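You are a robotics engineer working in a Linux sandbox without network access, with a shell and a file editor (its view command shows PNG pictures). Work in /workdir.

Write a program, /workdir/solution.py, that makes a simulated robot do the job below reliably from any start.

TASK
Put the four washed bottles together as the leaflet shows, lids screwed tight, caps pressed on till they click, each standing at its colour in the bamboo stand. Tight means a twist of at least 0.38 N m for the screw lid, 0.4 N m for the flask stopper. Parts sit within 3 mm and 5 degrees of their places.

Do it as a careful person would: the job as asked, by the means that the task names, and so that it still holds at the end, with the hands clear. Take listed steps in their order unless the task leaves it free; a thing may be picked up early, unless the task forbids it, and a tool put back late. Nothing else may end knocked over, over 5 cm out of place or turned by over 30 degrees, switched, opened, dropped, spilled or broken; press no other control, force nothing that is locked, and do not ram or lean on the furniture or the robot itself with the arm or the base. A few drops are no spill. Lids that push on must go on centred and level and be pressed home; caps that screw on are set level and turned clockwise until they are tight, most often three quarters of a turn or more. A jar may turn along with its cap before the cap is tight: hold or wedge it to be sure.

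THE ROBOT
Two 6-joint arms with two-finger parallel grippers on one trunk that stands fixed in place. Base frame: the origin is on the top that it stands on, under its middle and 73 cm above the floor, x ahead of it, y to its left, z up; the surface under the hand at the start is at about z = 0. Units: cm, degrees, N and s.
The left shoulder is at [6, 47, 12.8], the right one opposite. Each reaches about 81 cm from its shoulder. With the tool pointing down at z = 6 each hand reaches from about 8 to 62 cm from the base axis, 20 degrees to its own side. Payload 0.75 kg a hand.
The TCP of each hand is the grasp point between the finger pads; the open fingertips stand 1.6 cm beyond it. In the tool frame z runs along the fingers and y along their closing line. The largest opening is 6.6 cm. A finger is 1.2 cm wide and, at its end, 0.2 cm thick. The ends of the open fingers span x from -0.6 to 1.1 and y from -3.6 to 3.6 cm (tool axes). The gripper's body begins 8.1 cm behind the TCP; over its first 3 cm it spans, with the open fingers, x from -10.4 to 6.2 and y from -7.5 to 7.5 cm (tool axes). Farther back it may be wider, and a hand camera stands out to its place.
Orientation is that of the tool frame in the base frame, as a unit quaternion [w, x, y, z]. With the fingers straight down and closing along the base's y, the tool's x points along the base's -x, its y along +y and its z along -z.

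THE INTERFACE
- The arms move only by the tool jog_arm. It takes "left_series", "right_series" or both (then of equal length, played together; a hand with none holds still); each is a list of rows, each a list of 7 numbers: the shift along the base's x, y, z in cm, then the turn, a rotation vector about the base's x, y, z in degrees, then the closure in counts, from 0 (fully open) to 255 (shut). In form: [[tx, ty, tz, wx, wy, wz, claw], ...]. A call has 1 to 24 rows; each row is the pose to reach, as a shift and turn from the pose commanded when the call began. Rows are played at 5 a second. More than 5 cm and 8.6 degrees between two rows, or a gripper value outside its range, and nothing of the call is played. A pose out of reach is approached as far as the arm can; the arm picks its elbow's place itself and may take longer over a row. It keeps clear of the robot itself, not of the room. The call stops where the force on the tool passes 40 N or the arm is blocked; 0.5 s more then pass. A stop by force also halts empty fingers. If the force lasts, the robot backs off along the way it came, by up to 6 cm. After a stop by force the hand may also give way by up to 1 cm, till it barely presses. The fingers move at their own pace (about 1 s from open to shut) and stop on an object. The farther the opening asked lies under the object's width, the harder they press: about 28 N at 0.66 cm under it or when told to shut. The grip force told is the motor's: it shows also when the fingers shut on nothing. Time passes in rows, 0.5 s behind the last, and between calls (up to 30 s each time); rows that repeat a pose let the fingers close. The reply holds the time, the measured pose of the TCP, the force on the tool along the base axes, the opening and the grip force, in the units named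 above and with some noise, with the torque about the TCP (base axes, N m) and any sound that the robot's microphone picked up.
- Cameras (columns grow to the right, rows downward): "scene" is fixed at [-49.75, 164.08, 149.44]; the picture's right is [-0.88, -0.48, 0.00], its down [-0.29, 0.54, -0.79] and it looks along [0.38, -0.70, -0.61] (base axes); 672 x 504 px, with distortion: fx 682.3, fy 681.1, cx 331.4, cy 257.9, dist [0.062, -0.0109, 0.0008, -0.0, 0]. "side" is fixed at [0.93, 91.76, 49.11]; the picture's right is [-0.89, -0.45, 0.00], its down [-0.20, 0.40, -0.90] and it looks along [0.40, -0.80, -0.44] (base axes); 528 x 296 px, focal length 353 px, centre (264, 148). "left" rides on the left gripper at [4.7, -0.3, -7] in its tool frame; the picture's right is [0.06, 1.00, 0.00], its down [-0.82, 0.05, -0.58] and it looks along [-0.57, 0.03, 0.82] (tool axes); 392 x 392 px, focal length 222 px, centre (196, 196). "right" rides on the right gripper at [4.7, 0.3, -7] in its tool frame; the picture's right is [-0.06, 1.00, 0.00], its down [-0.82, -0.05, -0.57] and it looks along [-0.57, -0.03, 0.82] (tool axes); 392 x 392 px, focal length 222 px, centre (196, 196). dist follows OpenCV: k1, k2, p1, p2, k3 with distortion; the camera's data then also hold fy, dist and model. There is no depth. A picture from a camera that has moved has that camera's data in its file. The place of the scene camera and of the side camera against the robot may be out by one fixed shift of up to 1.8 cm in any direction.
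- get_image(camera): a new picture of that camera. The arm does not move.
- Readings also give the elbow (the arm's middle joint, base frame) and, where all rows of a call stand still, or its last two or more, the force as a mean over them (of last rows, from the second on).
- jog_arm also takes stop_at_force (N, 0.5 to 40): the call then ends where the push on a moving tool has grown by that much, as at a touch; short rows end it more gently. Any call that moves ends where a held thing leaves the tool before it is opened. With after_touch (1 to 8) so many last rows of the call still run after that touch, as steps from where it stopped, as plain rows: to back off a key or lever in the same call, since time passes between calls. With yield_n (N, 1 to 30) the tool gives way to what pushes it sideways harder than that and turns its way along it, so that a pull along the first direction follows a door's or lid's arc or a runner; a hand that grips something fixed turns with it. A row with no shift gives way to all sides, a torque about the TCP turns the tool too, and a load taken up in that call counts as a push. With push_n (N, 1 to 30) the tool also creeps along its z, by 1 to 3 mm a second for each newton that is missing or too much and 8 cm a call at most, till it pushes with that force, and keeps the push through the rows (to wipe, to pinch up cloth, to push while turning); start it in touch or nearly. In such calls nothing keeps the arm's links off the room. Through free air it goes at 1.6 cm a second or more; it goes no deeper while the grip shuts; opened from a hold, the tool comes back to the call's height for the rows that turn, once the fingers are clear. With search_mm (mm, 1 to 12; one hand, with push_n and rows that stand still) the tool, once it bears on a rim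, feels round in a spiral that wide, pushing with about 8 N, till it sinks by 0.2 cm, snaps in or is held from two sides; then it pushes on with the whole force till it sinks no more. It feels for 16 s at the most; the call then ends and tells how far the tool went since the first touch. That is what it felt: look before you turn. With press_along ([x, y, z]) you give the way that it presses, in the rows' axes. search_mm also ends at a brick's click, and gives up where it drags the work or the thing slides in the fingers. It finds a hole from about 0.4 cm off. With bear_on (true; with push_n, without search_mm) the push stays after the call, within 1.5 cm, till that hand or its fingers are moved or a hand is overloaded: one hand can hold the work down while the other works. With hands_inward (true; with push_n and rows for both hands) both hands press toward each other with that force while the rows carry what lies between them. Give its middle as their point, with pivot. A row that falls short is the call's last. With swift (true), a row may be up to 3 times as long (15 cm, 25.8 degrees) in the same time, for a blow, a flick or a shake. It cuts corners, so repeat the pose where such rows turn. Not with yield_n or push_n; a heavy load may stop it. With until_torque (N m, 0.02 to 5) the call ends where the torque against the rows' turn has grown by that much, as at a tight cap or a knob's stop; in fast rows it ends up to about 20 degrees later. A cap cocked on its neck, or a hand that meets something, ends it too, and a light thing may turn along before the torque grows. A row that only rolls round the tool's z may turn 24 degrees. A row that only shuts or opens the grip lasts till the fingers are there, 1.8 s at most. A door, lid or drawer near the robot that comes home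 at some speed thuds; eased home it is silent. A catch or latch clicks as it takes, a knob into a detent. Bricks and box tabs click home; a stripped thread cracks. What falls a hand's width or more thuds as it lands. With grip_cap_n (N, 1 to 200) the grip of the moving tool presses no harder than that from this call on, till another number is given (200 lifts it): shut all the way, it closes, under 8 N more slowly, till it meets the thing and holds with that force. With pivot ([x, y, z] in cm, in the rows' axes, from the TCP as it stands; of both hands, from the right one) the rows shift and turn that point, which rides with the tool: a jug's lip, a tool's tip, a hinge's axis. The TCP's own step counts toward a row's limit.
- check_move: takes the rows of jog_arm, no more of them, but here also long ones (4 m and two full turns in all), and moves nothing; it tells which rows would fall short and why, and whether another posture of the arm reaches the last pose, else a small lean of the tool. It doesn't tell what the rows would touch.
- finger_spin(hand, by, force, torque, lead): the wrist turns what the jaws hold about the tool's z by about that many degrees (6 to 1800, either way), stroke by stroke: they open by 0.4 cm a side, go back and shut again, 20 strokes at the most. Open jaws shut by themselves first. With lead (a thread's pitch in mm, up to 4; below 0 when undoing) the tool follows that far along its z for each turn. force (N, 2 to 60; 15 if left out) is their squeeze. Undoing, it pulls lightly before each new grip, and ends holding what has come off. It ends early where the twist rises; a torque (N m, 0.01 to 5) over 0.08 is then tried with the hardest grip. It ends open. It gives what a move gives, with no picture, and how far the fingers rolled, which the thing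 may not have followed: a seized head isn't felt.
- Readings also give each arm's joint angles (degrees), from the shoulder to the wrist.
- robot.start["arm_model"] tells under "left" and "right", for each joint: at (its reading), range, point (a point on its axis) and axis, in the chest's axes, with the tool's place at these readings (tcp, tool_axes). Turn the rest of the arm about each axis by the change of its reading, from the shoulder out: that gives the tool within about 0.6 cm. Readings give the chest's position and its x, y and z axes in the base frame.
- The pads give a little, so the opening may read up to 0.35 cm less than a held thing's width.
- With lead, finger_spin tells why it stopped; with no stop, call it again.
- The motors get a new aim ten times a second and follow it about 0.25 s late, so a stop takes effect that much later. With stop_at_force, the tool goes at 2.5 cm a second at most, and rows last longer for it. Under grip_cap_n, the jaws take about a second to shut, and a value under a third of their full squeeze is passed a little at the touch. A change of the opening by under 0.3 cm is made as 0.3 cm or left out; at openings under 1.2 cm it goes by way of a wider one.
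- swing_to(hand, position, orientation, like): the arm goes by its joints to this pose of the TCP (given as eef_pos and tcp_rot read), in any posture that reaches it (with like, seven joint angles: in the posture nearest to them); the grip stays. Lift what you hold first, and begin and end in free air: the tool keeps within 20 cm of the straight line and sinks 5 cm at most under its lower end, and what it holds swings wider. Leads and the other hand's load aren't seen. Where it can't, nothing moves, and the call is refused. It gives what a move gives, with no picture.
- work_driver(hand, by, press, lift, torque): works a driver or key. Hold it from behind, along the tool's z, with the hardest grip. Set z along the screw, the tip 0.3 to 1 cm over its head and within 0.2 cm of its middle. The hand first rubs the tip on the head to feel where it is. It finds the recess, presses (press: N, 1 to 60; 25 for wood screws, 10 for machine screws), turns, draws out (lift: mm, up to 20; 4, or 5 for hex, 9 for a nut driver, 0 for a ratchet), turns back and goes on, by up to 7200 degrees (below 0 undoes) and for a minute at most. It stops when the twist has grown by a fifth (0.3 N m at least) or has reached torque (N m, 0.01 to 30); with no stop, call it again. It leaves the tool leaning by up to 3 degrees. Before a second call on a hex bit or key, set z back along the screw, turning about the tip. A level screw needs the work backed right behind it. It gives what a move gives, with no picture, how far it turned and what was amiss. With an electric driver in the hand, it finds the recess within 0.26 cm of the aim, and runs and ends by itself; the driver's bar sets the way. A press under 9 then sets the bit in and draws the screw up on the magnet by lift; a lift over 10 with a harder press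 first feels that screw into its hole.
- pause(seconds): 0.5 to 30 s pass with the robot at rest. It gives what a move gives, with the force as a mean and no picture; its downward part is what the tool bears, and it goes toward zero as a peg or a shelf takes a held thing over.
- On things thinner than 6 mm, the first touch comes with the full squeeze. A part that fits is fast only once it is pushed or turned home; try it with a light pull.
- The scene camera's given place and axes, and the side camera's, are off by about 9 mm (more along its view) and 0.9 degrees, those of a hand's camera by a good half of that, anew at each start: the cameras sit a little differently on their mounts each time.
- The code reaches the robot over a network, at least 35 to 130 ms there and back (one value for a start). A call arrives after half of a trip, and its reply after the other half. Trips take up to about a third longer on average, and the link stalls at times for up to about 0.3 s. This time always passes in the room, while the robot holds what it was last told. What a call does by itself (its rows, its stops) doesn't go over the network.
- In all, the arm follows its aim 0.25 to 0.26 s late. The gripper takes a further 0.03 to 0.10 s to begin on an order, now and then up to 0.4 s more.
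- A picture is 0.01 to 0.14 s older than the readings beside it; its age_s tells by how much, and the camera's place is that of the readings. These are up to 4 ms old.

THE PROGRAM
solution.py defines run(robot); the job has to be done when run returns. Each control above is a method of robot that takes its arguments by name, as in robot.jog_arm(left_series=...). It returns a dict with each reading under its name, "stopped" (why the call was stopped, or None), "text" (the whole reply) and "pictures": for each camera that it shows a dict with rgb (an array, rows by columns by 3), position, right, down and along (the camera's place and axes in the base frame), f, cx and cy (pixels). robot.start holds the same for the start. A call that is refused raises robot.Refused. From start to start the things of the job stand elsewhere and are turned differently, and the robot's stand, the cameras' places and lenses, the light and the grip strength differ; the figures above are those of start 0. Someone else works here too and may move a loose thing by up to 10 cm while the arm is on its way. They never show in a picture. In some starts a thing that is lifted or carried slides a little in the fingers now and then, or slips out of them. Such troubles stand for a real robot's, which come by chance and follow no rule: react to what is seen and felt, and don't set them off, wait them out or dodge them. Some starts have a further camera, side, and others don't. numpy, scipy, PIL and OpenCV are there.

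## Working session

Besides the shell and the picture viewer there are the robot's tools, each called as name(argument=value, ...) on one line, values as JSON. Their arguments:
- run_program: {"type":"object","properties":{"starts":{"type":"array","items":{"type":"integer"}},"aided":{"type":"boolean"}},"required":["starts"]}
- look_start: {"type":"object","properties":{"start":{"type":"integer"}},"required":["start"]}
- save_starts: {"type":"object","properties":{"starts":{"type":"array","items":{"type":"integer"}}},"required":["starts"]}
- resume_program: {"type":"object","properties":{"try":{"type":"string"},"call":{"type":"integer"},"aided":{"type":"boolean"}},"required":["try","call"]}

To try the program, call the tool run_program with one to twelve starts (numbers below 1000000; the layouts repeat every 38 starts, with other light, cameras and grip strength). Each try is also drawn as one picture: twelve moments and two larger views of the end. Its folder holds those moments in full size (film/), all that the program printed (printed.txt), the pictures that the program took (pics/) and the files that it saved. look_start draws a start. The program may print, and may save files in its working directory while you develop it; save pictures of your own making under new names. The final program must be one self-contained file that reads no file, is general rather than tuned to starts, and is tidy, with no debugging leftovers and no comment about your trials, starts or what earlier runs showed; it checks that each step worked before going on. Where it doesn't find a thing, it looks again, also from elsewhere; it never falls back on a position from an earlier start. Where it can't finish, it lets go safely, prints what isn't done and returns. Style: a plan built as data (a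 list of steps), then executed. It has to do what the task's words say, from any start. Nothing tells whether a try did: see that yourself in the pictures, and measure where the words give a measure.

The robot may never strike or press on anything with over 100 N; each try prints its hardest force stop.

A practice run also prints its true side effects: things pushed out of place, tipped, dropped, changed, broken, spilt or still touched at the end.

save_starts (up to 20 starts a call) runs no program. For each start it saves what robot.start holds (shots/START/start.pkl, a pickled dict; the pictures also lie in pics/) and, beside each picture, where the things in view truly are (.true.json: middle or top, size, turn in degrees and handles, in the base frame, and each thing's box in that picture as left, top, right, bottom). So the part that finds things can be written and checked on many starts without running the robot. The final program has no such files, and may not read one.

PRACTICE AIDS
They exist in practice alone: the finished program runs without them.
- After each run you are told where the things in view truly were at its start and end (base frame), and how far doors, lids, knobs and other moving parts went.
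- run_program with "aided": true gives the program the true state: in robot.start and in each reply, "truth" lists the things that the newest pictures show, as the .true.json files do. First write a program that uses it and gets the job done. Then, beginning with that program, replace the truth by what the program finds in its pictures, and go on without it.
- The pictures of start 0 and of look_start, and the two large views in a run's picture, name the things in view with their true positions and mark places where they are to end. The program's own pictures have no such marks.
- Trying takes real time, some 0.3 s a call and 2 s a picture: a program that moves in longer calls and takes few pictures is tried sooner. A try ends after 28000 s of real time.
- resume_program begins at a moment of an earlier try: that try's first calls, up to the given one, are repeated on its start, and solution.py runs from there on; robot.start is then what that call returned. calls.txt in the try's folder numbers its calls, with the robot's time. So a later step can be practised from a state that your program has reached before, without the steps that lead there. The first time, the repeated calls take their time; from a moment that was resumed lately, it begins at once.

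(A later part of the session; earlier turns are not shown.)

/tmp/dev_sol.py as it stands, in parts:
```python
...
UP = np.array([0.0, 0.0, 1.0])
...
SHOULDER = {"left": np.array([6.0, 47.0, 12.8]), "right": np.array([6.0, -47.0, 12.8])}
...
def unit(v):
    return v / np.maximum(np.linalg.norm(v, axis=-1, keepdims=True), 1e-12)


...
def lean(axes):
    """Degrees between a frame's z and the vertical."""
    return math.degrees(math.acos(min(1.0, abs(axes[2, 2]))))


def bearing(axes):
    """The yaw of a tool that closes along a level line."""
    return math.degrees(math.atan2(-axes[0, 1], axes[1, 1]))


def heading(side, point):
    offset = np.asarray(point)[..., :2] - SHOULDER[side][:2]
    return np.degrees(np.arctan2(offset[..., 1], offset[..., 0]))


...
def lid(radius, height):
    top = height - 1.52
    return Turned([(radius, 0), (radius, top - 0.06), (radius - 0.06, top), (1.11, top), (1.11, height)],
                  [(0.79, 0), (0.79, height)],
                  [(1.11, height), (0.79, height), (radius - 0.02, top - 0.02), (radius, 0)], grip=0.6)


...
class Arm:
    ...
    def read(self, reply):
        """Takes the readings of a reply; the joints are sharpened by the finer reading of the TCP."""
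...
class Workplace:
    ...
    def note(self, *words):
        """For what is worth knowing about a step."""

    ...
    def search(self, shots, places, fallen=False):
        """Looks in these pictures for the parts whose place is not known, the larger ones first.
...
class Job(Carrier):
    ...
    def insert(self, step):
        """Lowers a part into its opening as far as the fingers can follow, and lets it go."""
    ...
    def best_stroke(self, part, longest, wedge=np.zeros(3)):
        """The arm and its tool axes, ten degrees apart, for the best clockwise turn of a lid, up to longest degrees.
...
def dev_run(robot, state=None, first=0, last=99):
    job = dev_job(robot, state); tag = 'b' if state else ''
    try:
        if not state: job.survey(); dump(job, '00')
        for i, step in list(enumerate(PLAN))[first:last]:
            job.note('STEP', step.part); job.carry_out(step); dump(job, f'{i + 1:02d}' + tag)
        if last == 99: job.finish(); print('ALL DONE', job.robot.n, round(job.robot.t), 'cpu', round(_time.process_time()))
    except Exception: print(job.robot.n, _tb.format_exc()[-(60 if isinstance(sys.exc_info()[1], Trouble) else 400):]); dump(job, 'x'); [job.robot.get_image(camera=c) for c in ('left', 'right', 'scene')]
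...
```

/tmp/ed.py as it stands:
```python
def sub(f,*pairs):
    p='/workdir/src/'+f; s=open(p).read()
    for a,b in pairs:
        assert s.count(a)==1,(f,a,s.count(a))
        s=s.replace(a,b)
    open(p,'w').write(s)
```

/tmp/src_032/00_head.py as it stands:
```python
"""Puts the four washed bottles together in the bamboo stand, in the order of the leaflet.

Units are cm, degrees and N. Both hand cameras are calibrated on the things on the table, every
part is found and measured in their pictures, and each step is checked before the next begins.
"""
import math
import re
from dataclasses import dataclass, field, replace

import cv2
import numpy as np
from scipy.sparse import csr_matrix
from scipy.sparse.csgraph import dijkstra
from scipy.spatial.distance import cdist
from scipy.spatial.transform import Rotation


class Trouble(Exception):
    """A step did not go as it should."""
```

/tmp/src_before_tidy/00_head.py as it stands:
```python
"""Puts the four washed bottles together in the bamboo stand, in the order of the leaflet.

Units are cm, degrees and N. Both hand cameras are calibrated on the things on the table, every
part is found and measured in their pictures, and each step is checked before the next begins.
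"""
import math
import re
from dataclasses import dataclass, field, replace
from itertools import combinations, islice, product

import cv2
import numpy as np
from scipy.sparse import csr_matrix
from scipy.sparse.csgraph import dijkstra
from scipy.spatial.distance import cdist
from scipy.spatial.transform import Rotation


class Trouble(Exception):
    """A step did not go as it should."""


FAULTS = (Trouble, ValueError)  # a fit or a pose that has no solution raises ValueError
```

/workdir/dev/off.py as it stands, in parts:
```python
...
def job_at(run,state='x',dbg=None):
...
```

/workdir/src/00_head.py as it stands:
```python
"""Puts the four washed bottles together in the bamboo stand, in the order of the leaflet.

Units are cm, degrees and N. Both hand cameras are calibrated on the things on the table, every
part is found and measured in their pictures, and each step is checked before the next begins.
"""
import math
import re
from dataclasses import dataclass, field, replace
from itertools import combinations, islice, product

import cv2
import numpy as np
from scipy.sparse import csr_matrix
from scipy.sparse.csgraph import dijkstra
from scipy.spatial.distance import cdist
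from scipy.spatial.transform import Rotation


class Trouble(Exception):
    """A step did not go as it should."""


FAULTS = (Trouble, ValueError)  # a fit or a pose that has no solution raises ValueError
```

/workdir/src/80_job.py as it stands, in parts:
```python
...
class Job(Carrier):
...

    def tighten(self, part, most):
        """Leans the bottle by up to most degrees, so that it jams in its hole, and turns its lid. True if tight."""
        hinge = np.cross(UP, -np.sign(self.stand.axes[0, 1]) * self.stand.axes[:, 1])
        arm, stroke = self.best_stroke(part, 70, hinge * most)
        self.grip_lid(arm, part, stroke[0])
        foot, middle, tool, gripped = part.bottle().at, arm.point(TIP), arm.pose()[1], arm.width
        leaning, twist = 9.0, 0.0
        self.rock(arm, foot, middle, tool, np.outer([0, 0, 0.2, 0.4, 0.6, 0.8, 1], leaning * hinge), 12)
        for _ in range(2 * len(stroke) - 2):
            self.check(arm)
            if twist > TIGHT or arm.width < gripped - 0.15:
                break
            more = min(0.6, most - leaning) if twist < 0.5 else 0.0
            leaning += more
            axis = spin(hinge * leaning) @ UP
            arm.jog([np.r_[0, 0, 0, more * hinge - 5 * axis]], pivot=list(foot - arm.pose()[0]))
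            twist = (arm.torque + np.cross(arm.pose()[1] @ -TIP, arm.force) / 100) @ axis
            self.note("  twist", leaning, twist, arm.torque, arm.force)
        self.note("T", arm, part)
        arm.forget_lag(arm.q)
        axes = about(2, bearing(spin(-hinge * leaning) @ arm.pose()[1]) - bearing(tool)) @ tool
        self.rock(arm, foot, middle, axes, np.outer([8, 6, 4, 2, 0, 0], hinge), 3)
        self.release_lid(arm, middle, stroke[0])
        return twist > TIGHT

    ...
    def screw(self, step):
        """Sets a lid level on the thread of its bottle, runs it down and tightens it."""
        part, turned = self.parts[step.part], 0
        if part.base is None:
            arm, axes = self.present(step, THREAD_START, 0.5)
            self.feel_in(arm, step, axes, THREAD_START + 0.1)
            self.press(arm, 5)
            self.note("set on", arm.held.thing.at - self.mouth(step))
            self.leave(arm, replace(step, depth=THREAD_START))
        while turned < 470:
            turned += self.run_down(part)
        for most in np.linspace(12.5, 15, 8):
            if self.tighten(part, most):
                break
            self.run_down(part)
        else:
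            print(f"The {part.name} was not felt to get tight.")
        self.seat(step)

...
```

run_program(starts=[91,93], aided=true)

```text
start 91: the program ran to its end; ended at 1296 s after 974 calls; force stops 0; side effects: none; picture: runs/045_start91/film.png
truly, at the start (base frame, cm): bamboo bottle stand middle [39.5, -5.0, 1.7], turned -90.0 degrees; infuser bottle middle [45.3, 27.0, 8.0], turned -102.0 degrees; fruit basket middle [6.0, -23.1, 4.9], turned -125.0 degrees; pip sieve middle [48.1, -18.8, 1.3], turned 10.0 degrees; mixer bottle middle [41.6, -50.2, 7.5], turned 149.0 degrees; wire mixing ball middle [18.9, 4.6, 1.8], turned -112.0 degrees; strainer middle [48.7, -33.7, 1.3], turned -172.0 degrees; tea flask middle [45.3, 36.3, 8.3], turned 70.0 degrees; tea basket middle [32.3, 42.6, 3.6], turned 51.0 degrees; filter bottle middle [57.1, -37.5, 8.5], turned -110.0 degrees; filter holder middle [26.3, 4.7, 4.1], turned -87.0 degrees; carbon filter middle [27.7, -45.9, 2.6], turned -117.0 degrees; screw lid middle [39.3, -30.8, 2.3], turned -78.0 degrees; spout cap middle [24.3, 16.5, 1.0], turned 30.0 degrees; screw lid middle [46.0, 19.1, 2.2], turned 92.0 degrees; spout cap middle [24.9, -14.7, 1.0], turned -148.0 degrees
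truly, at the end (base frame, cm): bamboo bottle stand middle [39.5, -5.0, 1.7], turned -90.0 degrees; infuser bottle middle [39.9, 8.5, 8.8], turned 136.0 degrees; fruit basket middle [39.9, 8.5, 13.2], turned 172.0 degrees; pip sieve middle [39.9, 8.5, 18.3], turned -38.0 degrees; mixer bottle middle [39.9, -0.6, 8.3], turned 119.0 degrees; wire mixing ball middle [39.8, -0.1, 3.0], turned 163.0 degrees; strainer middle [40.0, -0.6, 15.7], turned 139.0 degrees; tea flask middle [39.8, -9.6, 9.1], turned -49.0 degrees; tea basket middle [39.8, -9.7, 14.9], turned -43.0 degrees; filter bottle middle [39.7, -18.5, 9.3], turned -111.0 degrees; filter holder middle [39.6, -18.6, 14.9], turned -146.0 degrees; carbon filter middle [39.6, -18.6, 18.0], turned -107.0 degrees; screw lid middle [39.9, 8.5, 17.8], turned 144.0 degrees; spout cap middle [39.9, 8.5, 19.6], turned 41.0 degrees; screw lid middle [39.9, -0.6, 16.7], turned -106.0 degrees; spout cap middle [39.9, -0.6, 18.4], turned -154.0 degrees
ALL DONE 974 1296 cpu 40

start 93: the program ran to its end; ended at 1529 s after 1138 calls; force stops 0; side effects: none; picture: runs/045_start93/film.png
truly, at the start (base frame, cm): bamboo bottle stand middle [40.5, 5.8, 1.7], turned -88.0 degrees; infuser bottle middle [56.3, 31.4, 8.0], turned 77.0 degrees; fruit basket middle [43.5, -20.1, 4.9], turned 43.0 degrees; pip sieve middle [30.7, -3.1, 1.3], turned 140.0 degrees; mixer bottle middle [53.5, -40.8, 7.5], turned -151.0 degrees; wire mixing ball middle [22.6, -4.4, 1.8], turned -98.0 degrees; strainer middle [44.2, -38.6, 1.3], turned -66.0 degrees; tea flask middle [60.5, 40.7, 8.3], turned 54.0 degrees; tea basket middle [24.6, 41.7, 3.6], turned -149.0 degrees; filter bottle middle [57.1, -23.5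, 8.5], turned 62.0 degrees; filter holder middle [10.3, 19.1, 4.1], turned -168.0 degrees; carbon filter middle [35.1, -29.0, 2.6], turned 128.0 degrees; screw lid middle [34.2, -21.0, 2.3], turned -170.0 degrees; spout cap middle [23.8, 22.0, 1.0], turned -97.0 degrees; screw lid middle [35.7, 34.3, 2.2], turned -32.0 degrees; spout cap middle [20.8, -15.4, 1.0], turned 100.0 degrees
truly, at the end (base frame, cm): bamboo bottle stand middle [37.8, 5.4, 1.7], turned -98.0 degrees; infuser bottle middle [39.9, 18.7, 8.8], turned -52.0 degrees; fruit basket middle [39.9, 18.7, 13.1], turned 6.0 degrees; pip sieve middle [39.9, 18.8, 18.3], turned 105.0 degrees; mixer bottle middle [38.7, 9.9, 8.3], turned 178.0 degrees; wire mixing ball middle [38.9, 10.5, 3.0], turned 128.0 degrees; tea flask middle [37.6, 0.9, 9.1], turned 128.0 degrees; tea basket middle [37.6, 0.9, 14.9], turned 10.0 degrees; filter bottle middle [36.4, -8.0, 9.3], turned -30.0 degrees; filter holder middle [36.5, -8.0, 14.9], turned 42.0 degrees; carbon filter middle [36.5, -8.1, 18.0], turned 37.0 degrees; screw lid middle [39.9, 18.7, 17.8], turned 58.0 degrees; spout cap middle [39.9, 18.7, 19.6], turned -84.0 degrees; screw lid middle [38.7, 9.9, 16.7], turned 145.0 degrees; spout cap middle [38.7, 9.9, 18.4], turned 127.0 degrees; flask stopper middle [37.6, 0.9, 17.4], turned -130.0 degrees
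Trouble: the stopper is not seen on its bottle.
ALL DONE 1138 1529 cpu 44
```

```bash
cd /workdir; cp dev/final_v2.py solution.py; grep -E "(measure|held|plan|gripped) tea basket" runs/045_start91/notes.txt | cut -c1-120 | head -24; sed -n '/STEP stopper/,/STEP strainer/p' runs/045_start93/notes.txt | grep -E "run down|  t |twist" | awk '/twist/{last=$0;n++;next}{if(last)print n,last; last="";n=0; print}' | cut -c1-150 | head -50
```

```text
 166  209.2 plan tea basket 8.70 left 47.00 None
 169  215.9 measure tea basket [0.86 -0.35 -0.13] 0.45 95.21 0.57 | true [-0.36 0.13 0.13] tilt 0 yaw 51.0
 173  219.9 measure tea basket [-0.02 0.06 0.08] 0.13 74.90 0.32 | true [-0.34 0.07 0.06] tilt 0 yaw 51.0
 176  225.6 plan tea basket 8.70 left 47.00 None
 178  229.6 measure tea basket [0.10 0.05 0.24] 0.41 121.50 0.73 | true [0.33 -0.22 -0.24] tilt 0 yaw 51.0
 184  235.2 measure tea basket [-0.02 0.07 0.02] 0.48 162.17 0.71 | true [0.35 -0.29 -0.26] tilt 0 yaw 51.0
 185  237.0 gripped tea basket 4.02 4.10 [0.28 -0.02 0.09]
 187  238.8 held tea basket [-0.12 0.00 0.04] [-0.04 -0.15 0.05] 0.82 | true [0.27 -0.19 -0.19] tilt 1 yaw 51.0
 189  244.2 held tea basket [0.01 -0.00 -0.01] [-0.03 0.03 0.03] 0.79 | true [-0.13 -0.15 -0.14] tilt 1 yaw 31.0
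 192  246.9 held tea basket [-0.01 0.01 0.01] [-0.03 -0.05 0.04] 0.72 | true [-0.19 -0.27 -0.09] tilt 0 yaw 31.0
 450  616.1 run down stopper left 32.17 100 0.13 [-0.28 -0.45 -0.09]
 451  616.1   t - | tea fl [40.9, 1.2, 9.1] y0 t1 | stand [40.6, 5.8, 1.7] y-88 t0
 461  633.9 run down stopper left 32.08 100 0.14 [-0.31 -0.28 -0.05]
 462  633.9   t - | tea fl [41.0, 1.1, 9.1] y-2 t1 | stand [40.6, 5.8, 1.7] y-88 t0
 473  651.5 run down stopper left 27.95 90 0.12 [-0.17 -0.31 -0.09]
 474  651.5   t - | tea fl [41.0, 1.1, 9.1] y-4 t1 | stand [40.6, 5.8, 1.7] y-88 t0
 484  668.4 run down stopper left 28.10 90 0.17 [-0.22 -0.23 -0.11]
 485  668.4   t - | tea fl [41.1, 1.2, 9.1] y-8 t0 | stand [40.6, 5.8, 1.7] y-88 t0
 495  684.9 run down stopper left 28.18 90 0.11 [-0.31 -0.34 -0.12]
 496  684.9   t - | tea fl [41.0, 1.1, 9.1] y-11 t0 | stand [40.6, 5.8, 1.7] y-88 t0
14  521  712.6   twist 12.50 0.13 [0.05 -1.19 0.14] [1.60 7.10 0.40]
 522  712.6   t - | tea fl [39.6, 0.8, 9.4] y-76 t11 | stand [40.5, 5.8, 1.7] y-89 t0
 534  732.4 run down stopper left 32.27 90 0.26 [-0.08 -0.32 0.04]
 535  732.4   t - | tea fl [40.9, 1.1, 9.1] y-164 t1 | stand [40.5, 5.8, 1.7] y-89 t0
14  559  759.4   twist 12.86 0.15 [-0.01 -1.29 0.14] [1.30 8.00 0.00]
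 560  759.4   t - | tea fl [39.6, 0.8, 9.4] y125 t11 | stand [40.4, 5.8, 1.7] y-89 t0
 570  776.9 run down stopper left 32.04 100 0.29 [-0.15 -0.37 0.03]
 571  776.9   t - | tea fl [40.8, 1.1, 9.1] y26 t1 | stand [40.4, 5.8, 1.7] y-89 t0
14  595  803.9   twist 13.21 0.40 [-0.10 -0.99 0.38] [0.90 6.40 0.30]
 596  803.9   t - | tea fl [39.2, 0.9, 9.5] y-45 t11 | stand [40.1, 5.7, 1.8] y-90 t1
 606  821.4 run down stopper left 32.08 100 0.27 [-0.09 -0.35 -0.02]
 607  821.4   t - | tea fl [40.6, 1.1, 9.1] y-144 t1 | stand [40.2, 5.7, 1.7] y-90 t0
14  631  848.9   twist 13.57 0.12 [0.14 -1.02 0.15] [1.90 7.70 0.30]
 632  848.9   t - | tea fl [39.1, 0.7, 9.4] y148 t12 | stand [40.1, 5.7, 1.7] y-90 t0
 642  867.8 run down stopper left 32.16 100 0.31 [-0.16 -0.37 0.04]
 643  867.8   t - | tea fl [40.4, 1.0, 9.1] y51 t1 | stand [40.1, 5.7, 1.7] y-90 t0
14  668  896.0   twist 13.93 0.41 [-0.10 -0.78 0.38] [-0.80 6.10 0.90]
 669  896.0   t - | tea fl [38.3, 0.8, 9.4] y-20 t11 | stand [39.5, 5.6, 1.7] y-92 t0
 679  914.3 run down stopper left 32.15 100 0.29 [-0.20 -0.32 0.02]
 680  914.3   t - | tea fl [39.7, 1.0, 9.1] y-118 t0 | stand [39.5, 5.6, 1.7] y-92 t0
14  704  941.7   twist 14.29 0.59 [-0.01 -0.59 0.59] [-0.40 8.50 2.50]
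 705  941.7   t - | tea fl [37.5, 0.6, 9.5] y175 t11 | stand [38.8, 5.5, 1.8] y-94 t1
 726  970.7 run down stopper left 27.93 90 0.34 [-0.17 -0.25 0.02]
 727  970.7   t - | tea fl [38.8, 0.9, 9.1] y84 t1 | stand [38.8, 5.5, 1.7] y-94 t0
 737  987.6 run down stopper left 28.08 90 0.31 [-0.23 -0.26 0.05]
 738  987.6   t - | tea fl [38.8, 0.8, 9.1] y-4 t1 | stand [38.8, 5.5, 1.7] y-94 t0
 748 1004.6 run down stopper left 27.93 90 0.35 [-0.31 -0.36 0.03]
 749 1004.6   t - | tea fl [38.8, 0.8, 9.1] y-92 t1 | stand [38.8, 5.5, 1.7] y-94 t0
 759 1021.3 run down stopper left 28.08 90 0.36 [-0.39 -0.35 0.02]
 760 1021.3   t - | tea fl [38.8, 0.8, 9.1] y179 t1 | stand [38.8, 5.5, 1.7] y-94 t0
 770 1038.2 run down stopper left 28.02 90 0.40 [-0.41 -0.39 0.03]
 771 1038.2   t - | tea fl [38.8, 0.8, 9.1] y90 t1 | stand [38.8, 5.5, 1.7] y-94 t0
 781 1055.2 run down stopper left 28.16 90 0.34 [-0.36 -0.33 0.01]
 782 1055.2   t - | tea fl [38.8, 0.8, 9.1] y2 t1 | stand [38.8, 5.5, 1.7] y-94 t0
14  806 1081.9   twist 12.50 0.30 [-0.15 -0.91 0.29] [0.70 5.20 0.60]
 807 1081.9   t - | tea fl [37.0, 0.8, 9.4] y-72 t10 | stand [38.3, 5.4, 1.7] y-96 t0
 817 1099.2 run down stopper left 28.03 90 0.35 [-0.20 -0.37 0.01]
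 818 1099.2   t - | tea fl [38.2, 0.8, 9.1] y-161 t1 | stand [38.3, 5.4, 1.7] y-96 t0
14  843 1126.5   twist 12.86 0.73 [-0.10 -0.47 0.72] [-1.00 6.30 1.20]
 844 1126.5   t - | tea fl [36.2, 0.7, 9.4] y130 t11 | stand [37.8, 5.4, 1.7] y-98 t0
```

```bash
cd /workdir; cmp solution.py dev/final_v2.py && echo ok; cat > /tmp/tw.py <<'E'
import sys,glob,re,numpy as np
for run in sys.argv[1:]:
    part=None; cur=[]; side=''
    for l in open(run+'/notes.txt'):
        w=l.split('|')[0].replace('[',' ').replace(']',' ').split()
        if len(w)>3 and w[2]=='STEP': part=' '.join(w[3:])
        if len(w)>3 and w[2]=='run': side=w[-7][0]+w[-6][:2]
        if len(w)>3 and w[2]=='twist': cur.append(list(map(float,w[3:])))
        elif cur:
            c=np.array(cur); cur=[]
            print(run.split('start')[1],part[:7],side,'tw',' '.join('%2d'%(100*x) for x in c[:,1]),'| Ty',' '.join('%.1f'%x for x in c[::3,3]),'| Fx',' '.join('%.0f'%x for x in c[::3,5]),'| Fz',' '.join('%.0f'%x for x in c[::3,7]))
E
python3 /tmp/tw.py runs/045_start93 runs/045_start91 runs/035_start55 runs/037_start68 runs/037_start78
```

```text
ok
93 yellow  r15 tw 50 64 81 | Ty 0.7 | Fx 5 | Fz 15
93 stopper l28 tw 33 38 36 26 21 36 32 31 14 21 19 33 15 13 | Ty 0.0 -0.2 -0.7 -1.2 -1.2 | Fx 2 4 1 1 2 | Fz 12 12 6 0 0
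93 stopper l32 tw 31 30 27 26 13 30 30 25 10  9 19 34 12 15 | Ty 0.1 -0.1 -0.5 -1.1 -1.2 | Fx 4 4 5 3 2 | Fz 11 12 11 2 0
93 stopper l32 tw 24 20 28 37 28 22 15 26 48 20 12 26 38 40 | Ty 0.0 -0.3 -0.7 -1.0 -0.9 | Fx 3 5 4 2 2 | Fz 12 12 10 0 -0
93 stopper l32 tw 32 30 27 21 16 38 41 48 18 13 20 43 26 12 | Ty -0.1 -0.3 -0.5 -1.1 -1.0 | Fx 4 5 6 1 1 | Fz 12 12 10 2 2
93 stopper l32 tw 34 28 14 28 39 57 14 28 55 34 45 13 19 41 | Ty -0.2 -0.0 -0.6 -0.5 -0.8 | Fx 3 4 6 -3 -1 | Fz 11 12 10 2 -0
93 stopper l32 tw 24 33 28 33 23 18 36 65 49 20 20 52 59 59 | Ty -0.0 -0.2 -0.5 -0.9 -0.6 | Fx 4 5 6 1 -0 | Fz 13 12 12 3 2
93 stopper l28 tw 35 26 23 33 46 42  9 26 46 20  5 13 28 30 | Ty -0.0 -0.2 -0.8 -0.8 -1.0 | Fx 3 4 3 0 1 | Fz 12 12 8 3 1
93 stopper l28 tw 30 18 27 34 51 20 14 27 62 42 12 25 60 73 | Ty 0.0 -0.2 -0.6 -0.7 -0.9 | Fx 4 4 3 2 1 | Fz 12 13 11 3 1
93 blue li l0. tw 35 46 45 49 19 37 61 67 | Ty 0.2 0.0 -0.2 | Fx 5 6 5 | Fz 14 13 12
93 green l l8. tw 33 42 56 18 34 66 94 | Ty 0.4 -0.0 -0.2 | Fx 5 5 3 | Fz 16 14 12
91 yellow  r0. tw 38 70 | Ty 0.3 | Fx 5 | Fz 16
91 stopper r0. tw 49 74 | Ty 0.6 | Fx 4 | Fz 14
91 blue li r24 tw 34 40 53 47 14 57 65 76 | Ty 0.5 0.4 0.0 | Fx 6 4 0 | Fz 12 13 5
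91 green l l4. tw 17 17 37 53 76 | Ty 0.2 0.3 | Fx 3 3 | Fz 11 11
55 yellow  r15 tw 50 71 | Ty 0.6 | Fx 5 | Fz 13
55 stopper l32 tw 28 21 19 32 35 41 14 21 22 35 16 12 25 40 | Ty -0.2 -0.2 -0.5 -0.9 -1.2 | Fx 3 3 5 1 1 | Fz 11 11 12 2 0
55 stopper l32 tw 20 36 35 27 15 31 40 30 13  4 20 33 20 10 | Ty 0.1 -0.1 -0.9 -0.8 -1.0 | Fx 3 4 3 2 1 | Fz 11 12 3 2 0
55 stopper l32 tw 30 22 14 33 41 35 15 30 45 43 14 16 35 56 | Ty 0.0 -0.1 -0.4 -0.8 -1.1 | Fx 4 5 5 1 2 | Fz 13 14 12 4 0
55 stopper l32 tw 31 33 30 22 18 34 28 28 10 20 28 35 18 11 | Ty -0.1 -0.2 -0.6 -1.2 -1.1 | Fx 4 3 6 1 2 | Fz 11 11 11 2 0
55 stopper l32 tw 30 22 22 33 32 27 18 34 66 | Ty -0.1 -0.1 -0.7 | Fx 4 4 4 | Fz 11 12 9
55 blue li l3. tw 34 33 21 20 35 43 54 61 64 73 | Ty 0.3 0.2 0.0 -0.3 | Fx 5 4 3 2 | Fz 16 16 11 7
55 green l l0. tw 39 37 21 34 55 60 79 | Ty 0.1 0.0 -0.5 | Fx 5 5 4 | Fz 15 17 13
68 yellow  l31 tw 19 31 30 30 28 17 30 36 38 32 22  9 19 47 | Ty -0.1 -0.2 -0.3 -0.6 -0.7 | Fx 4 3 4 1 -1 | Fz 10 10 11 1 2
68 yellow  l32 tw 19 31 35 36 23 18 37 56 39 50 26 -1 18 36 | Ty -0.0 -0.1 -0.4 -0.5 -0.6 | Fx 4 4 2 1 -2 | Fz 12 12 8 5 0
68 yellow  l24 tw 31 30 39 30 23 40 61 63 41 43 44 19  6 52 | Ty -0.1 -0.3 -0.4 -0.3 -0.8 | Fx 4 4 5 0 -0 | Fz 12 11 10 4 1
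68 yellow  l23 tw 19 28 39 37 20 31 47 62 43 47 59 19  9 37 | Ty -0.1 -0.3 -0.4 -0.5 -0.6 | Fx 3 4 4 1 -1 | Fz 11 10 9 2 0
68 yellow  l23 tw 20 28 35 41 23 22 51 68 | Ty 0.0 -0.2 -0.4 | Fx 3 5 5 | Fz 12 11 10
68 stopper l12 tw 26 40 37 50 59 36 19 35 73 | Ty 0.1 0.0 -0.1 | Fx 5 4 5 | Fz 14 8 14
68 blue li l4. tw 30 24 28 38 43 47 56 64 73 | Ty 0.2 0.1 -0.2 | Fx 5 6 3 | Fz 15 15 12
68 green l l0. tw 33 53 30 16 47 51 60 78 | Ty 0.3 0.1 -0.3 | Fx 5 4 3 | Fz 17 15 9
78 yellow  r0. tw 12 55 75 | Ty 0.2 | Fx 2 | Fz 14
78 stopper l32 tw 28 25 15 25 40 33 19 15 16 52 24  6 20 54 | Ty -0.1 -0.3 -0.3 -0.6 -0.7 | Fx 2 2 4 3 0 | Fz 12 9 11 3 0
78 stopper l31 tw 21 26 30 27 17 21 35 38 18  5 25 35 32 13 | Ty -0.1 -0.2 -0.5 -0.9 -0.8 | Fx 2 4 4 0 2 | Fz 12 12 10 2 1
78 stopper l32 tw 25 28 17 28 34 55 27 15 27 56 36 11 13 57 | Ty -0.2 -0.2 -0.5 -0.8 -0.7 | Fx 2 4 4 2 1 | Fz 10 11 9 0 0
78 stopper l31 tw 21 31 33 30 28 18 24 49 52  3 19 36 55 23 | Ty -0.1 -0.2 -0.4 -0.9 -0.7 | Fx 2 3 5 1 1 | Fz 13 12 11 1 1
78 stopper l32 tw 31 34 23 16 31 43 56 17 31 68 | Ty -0.2 -0.2 -0.4 -0.8 | Fx 2 3 6 3 | Fz 13 12 11 6
78 blue li l4. tw 30 22 32 43 51 63 75 | Ty 0.3 0.4 0.2 | Fx 4 4 3 | Fz 16 14 13
78 green l l0. tw  9 10 27 56 77 | Ty 0.2 0.2 | Fx 3 6 | Fz 15 16
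```

```bash
cd /workdir; cat > /tmp/tw2.py <<'E'
import sys,glob,re,numpy as np,collections
R=[]
for run in sorted(sum([glob.glob(f'/workdir/runs/{a}_start*') for a in ('034','035','037','045')],[])):
    log={int(l.split()[0]):l for l in open(run+'/log.txt')}
    part=None; cur=[]; first=True
    for l in open(run+'/notes.txt'):
        w=l.split('|')[0].replace('[',' ').replace(']',' ').split()
        if len(w)>3 and w[2]=='STEP': part=' '.join(w[3:]); first=True
        if len(w)>3 and w[2]=='run': tilt=float(w[-6])
        if len(w)>3 and w[2]=='twist': cur.append([int(w[0])]+list(map(float,w[3:])))
        elif cur:
            c=np.array(cur); cur=[]; L=log[int(c[0,0])]; side=L.split()[3]; p=eval(re.search(r' p (\[.*?\])',L).group(1))
            if first: R.append((side,p[1]*(1 if side=='left' else -1),p[0],tilt,len(c),c[-1,2]>.66,part,run.split('start')[1]))
            first=False
for side in('left','right'):
    for lo,hi in((-30,-6),(-6,-2),(-2,2),(2,6),(6,12),(12,40)):
        v=[r for r in R if r[0]==side and lo<=r[1]<hi]
        if v: print(side,(lo,hi),len(v),'tilt %.0f'%np.median([r[3] for r in v]),'steps',sorted(r[4] for r in v),'failed',sum(not r[5] for r in v))
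E
python3 /tmp/tw2.py; cat > /tmp/t4.py <<'E'
import sys; sys.path.insert(0,'/workdir/dev')
from off import *
job=job_at('045_start93','15'); both=job.arms
for name in ('stopper',):
  part=job.parts[name]; hinge=np.cross(UP,-np.sign(job.stand.axes[0,1])*job.stand.axes[:,1])
  for a in both:
    job.arms=[a]
    for wedge in (12.5,-12.5):
        try: arm,s=job.best_stroke(part,70,hinge*wedge); print(name,a.side,wedge,len(s),lean(s[0]),bearing(s[0]),bearing(s[-1]),heading(a.side,part.at))
        except Trouble as e: print(a.side,wedge,e)
E
python3 /tmp/t4.py
```

```text
left (-2, 2) 10 tilt 28 steps [9, 11, 11, 14, 14, 14, 14, 14, 14, 14] failed 7
left (2, 6) 9 tilt 28 steps [5, 6, 7, 7, 8, 8, 8, 10, 12] failed 0
left (6, 12) 20 tilt 4 steps [5, 6, 6, 6, 6, 6, 6, 7, 7, 7, 7, 7, 7, 8, 8, 8, 8, 9, 10, 14] failed 1
left (12, 40) 27 tilt 4 steps [3, 3, 4, 4, 4, 4, 5, 5, 5, 5, 5, 5, 5, 5, 6, 7, 7, 7, 7, 7, 8, 8, 8, 8, 9, 9, 9] failed 0
right (-2, 2) 6 tilt 24 steps [3, 3, 3, 5, 7, 8] failed 0
right (2, 6) 6 tilt 16 steps [1, 2, 3, 4, 6, 8] failed 1
right (6, 12) 14 tilt 6 steps [2, 2, 2, 2, 3, 3, 3, 4, 4, 4, 5, 5, 6, 6] failed 0
right (12, 40) 10 tilt 0 steps [2, 2, 2, 3, 3, 3, 4, 4, 5, 5] failed 0
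stopper left 12.5 8 20.00000000000001 -25.905910180151793 -95.90591018015179 -55.90591018015179
stopper left -12.5 7 27.999999999999996 -35.90591018015179 -95.90591018015179 -55.90591018015179
stopper right 12.5 4 20.00000000000001 86.57857248915994 56.57857248915994 56.57857248915994
stopper right -12.5 3 24.00000000000002 76.57857248915994 56.57857248915994 56.57857248915994
```

```bash
cd /workdir; grep -E "== state 1[3-5]" runs/045_start93/notes.txt; python3 - <<'E'
exec(open('/tmp/ed.py').read())
sub('80_job.py',
('''    def tighten(self, part, most):
        """Leans the bottle by up to most degrees, so that it jams in its hole, and turns its lid. True if tight."""
        hinge = np.cross(UP, -np.sign(self.stand.axes[0, 1]) * self.stand.axes[:, 1])
        arm, stroke = self.best_stroke(part, 70, hinge * most)
''','''    def wedging_plan(self, part, most, other_way):
        """The hinge about which to lean a lid's bottle across the stand, and the arm and stroke for that.

        A lid's twist swings the soft arm anticlockwise about its shoulder, which should not undo the lean.
        """
        nearer = -np.sign(self.stand.axes[0, 1]) * self.stand.axes[:, 1]
        hinge = np.cross(UP, nearer)
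        arm, stroke = self.best_stroke(part, 70, hinge * most)
        if (unit(np.cross(UP, part.at - SHOULDER[arm.side])) @ nearer < -0.72) != other_way:
            with suppress(Trouble):
                return -hinge, *self.best_stroke(part, 70, -hinge * most)
        return hinge, arm, stroke

    def tighten(self, part, most, other_way):
        """Leans the bottle by up to most degrees, so that it jams in its hole, and turns its lid. True if tight."""
        hinge, arm, stroke = self.wedging_plan(part, most, other_way)
        self.note("wedging", arm.side, hinge, len(stroke), lean(stroke[0]))
'''),
('''        for most in np.linspace(12.5, 15, 8):
            if self.tighten(part, most):
''','''        for attempt, most in enumerate(np.linspace(12.5, 15, 8)):
            if self.tighten(part, most, attempt % 3 == 2):
'''))
sub('00_head.py',('import re\n','import re\nfrom contextlib import suppress\n'))
E
cat > /tmp/e.py <<'E'
TRU = True
def run(robot): dev_run(robot, '/workdir/runs/045_start93/state_14.pkl', first=14, last=19)
E
sh dev/mk.sh
```

```text
== state 13 call 416 cpu 23
== state 14 call 419 cpu 23
== state 15 call 848 cpu 32
```

```bash
cd /workdir; ls; wc -l solution.py dev/final_v2.py; cat /tmp/e.py; grep -n "wedging_plan" -r src | head
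```

```text
dev
pics
runs
shots
solution.py
src
start0
view
  2441 solution.py
  2313 dev/final_v2.py
  4754 total
TRU = True
def run(robot): dev_run(robot, '/workdir/runs/045_start93/state_14.pkl', first=14, last=19)
src/80_job.py:305:    def wedging_plan(self, part, most, other_way):
src/80_job.py:320:        hinge, arm, stroke = self.wedging_plan(part, most, other_way)
```

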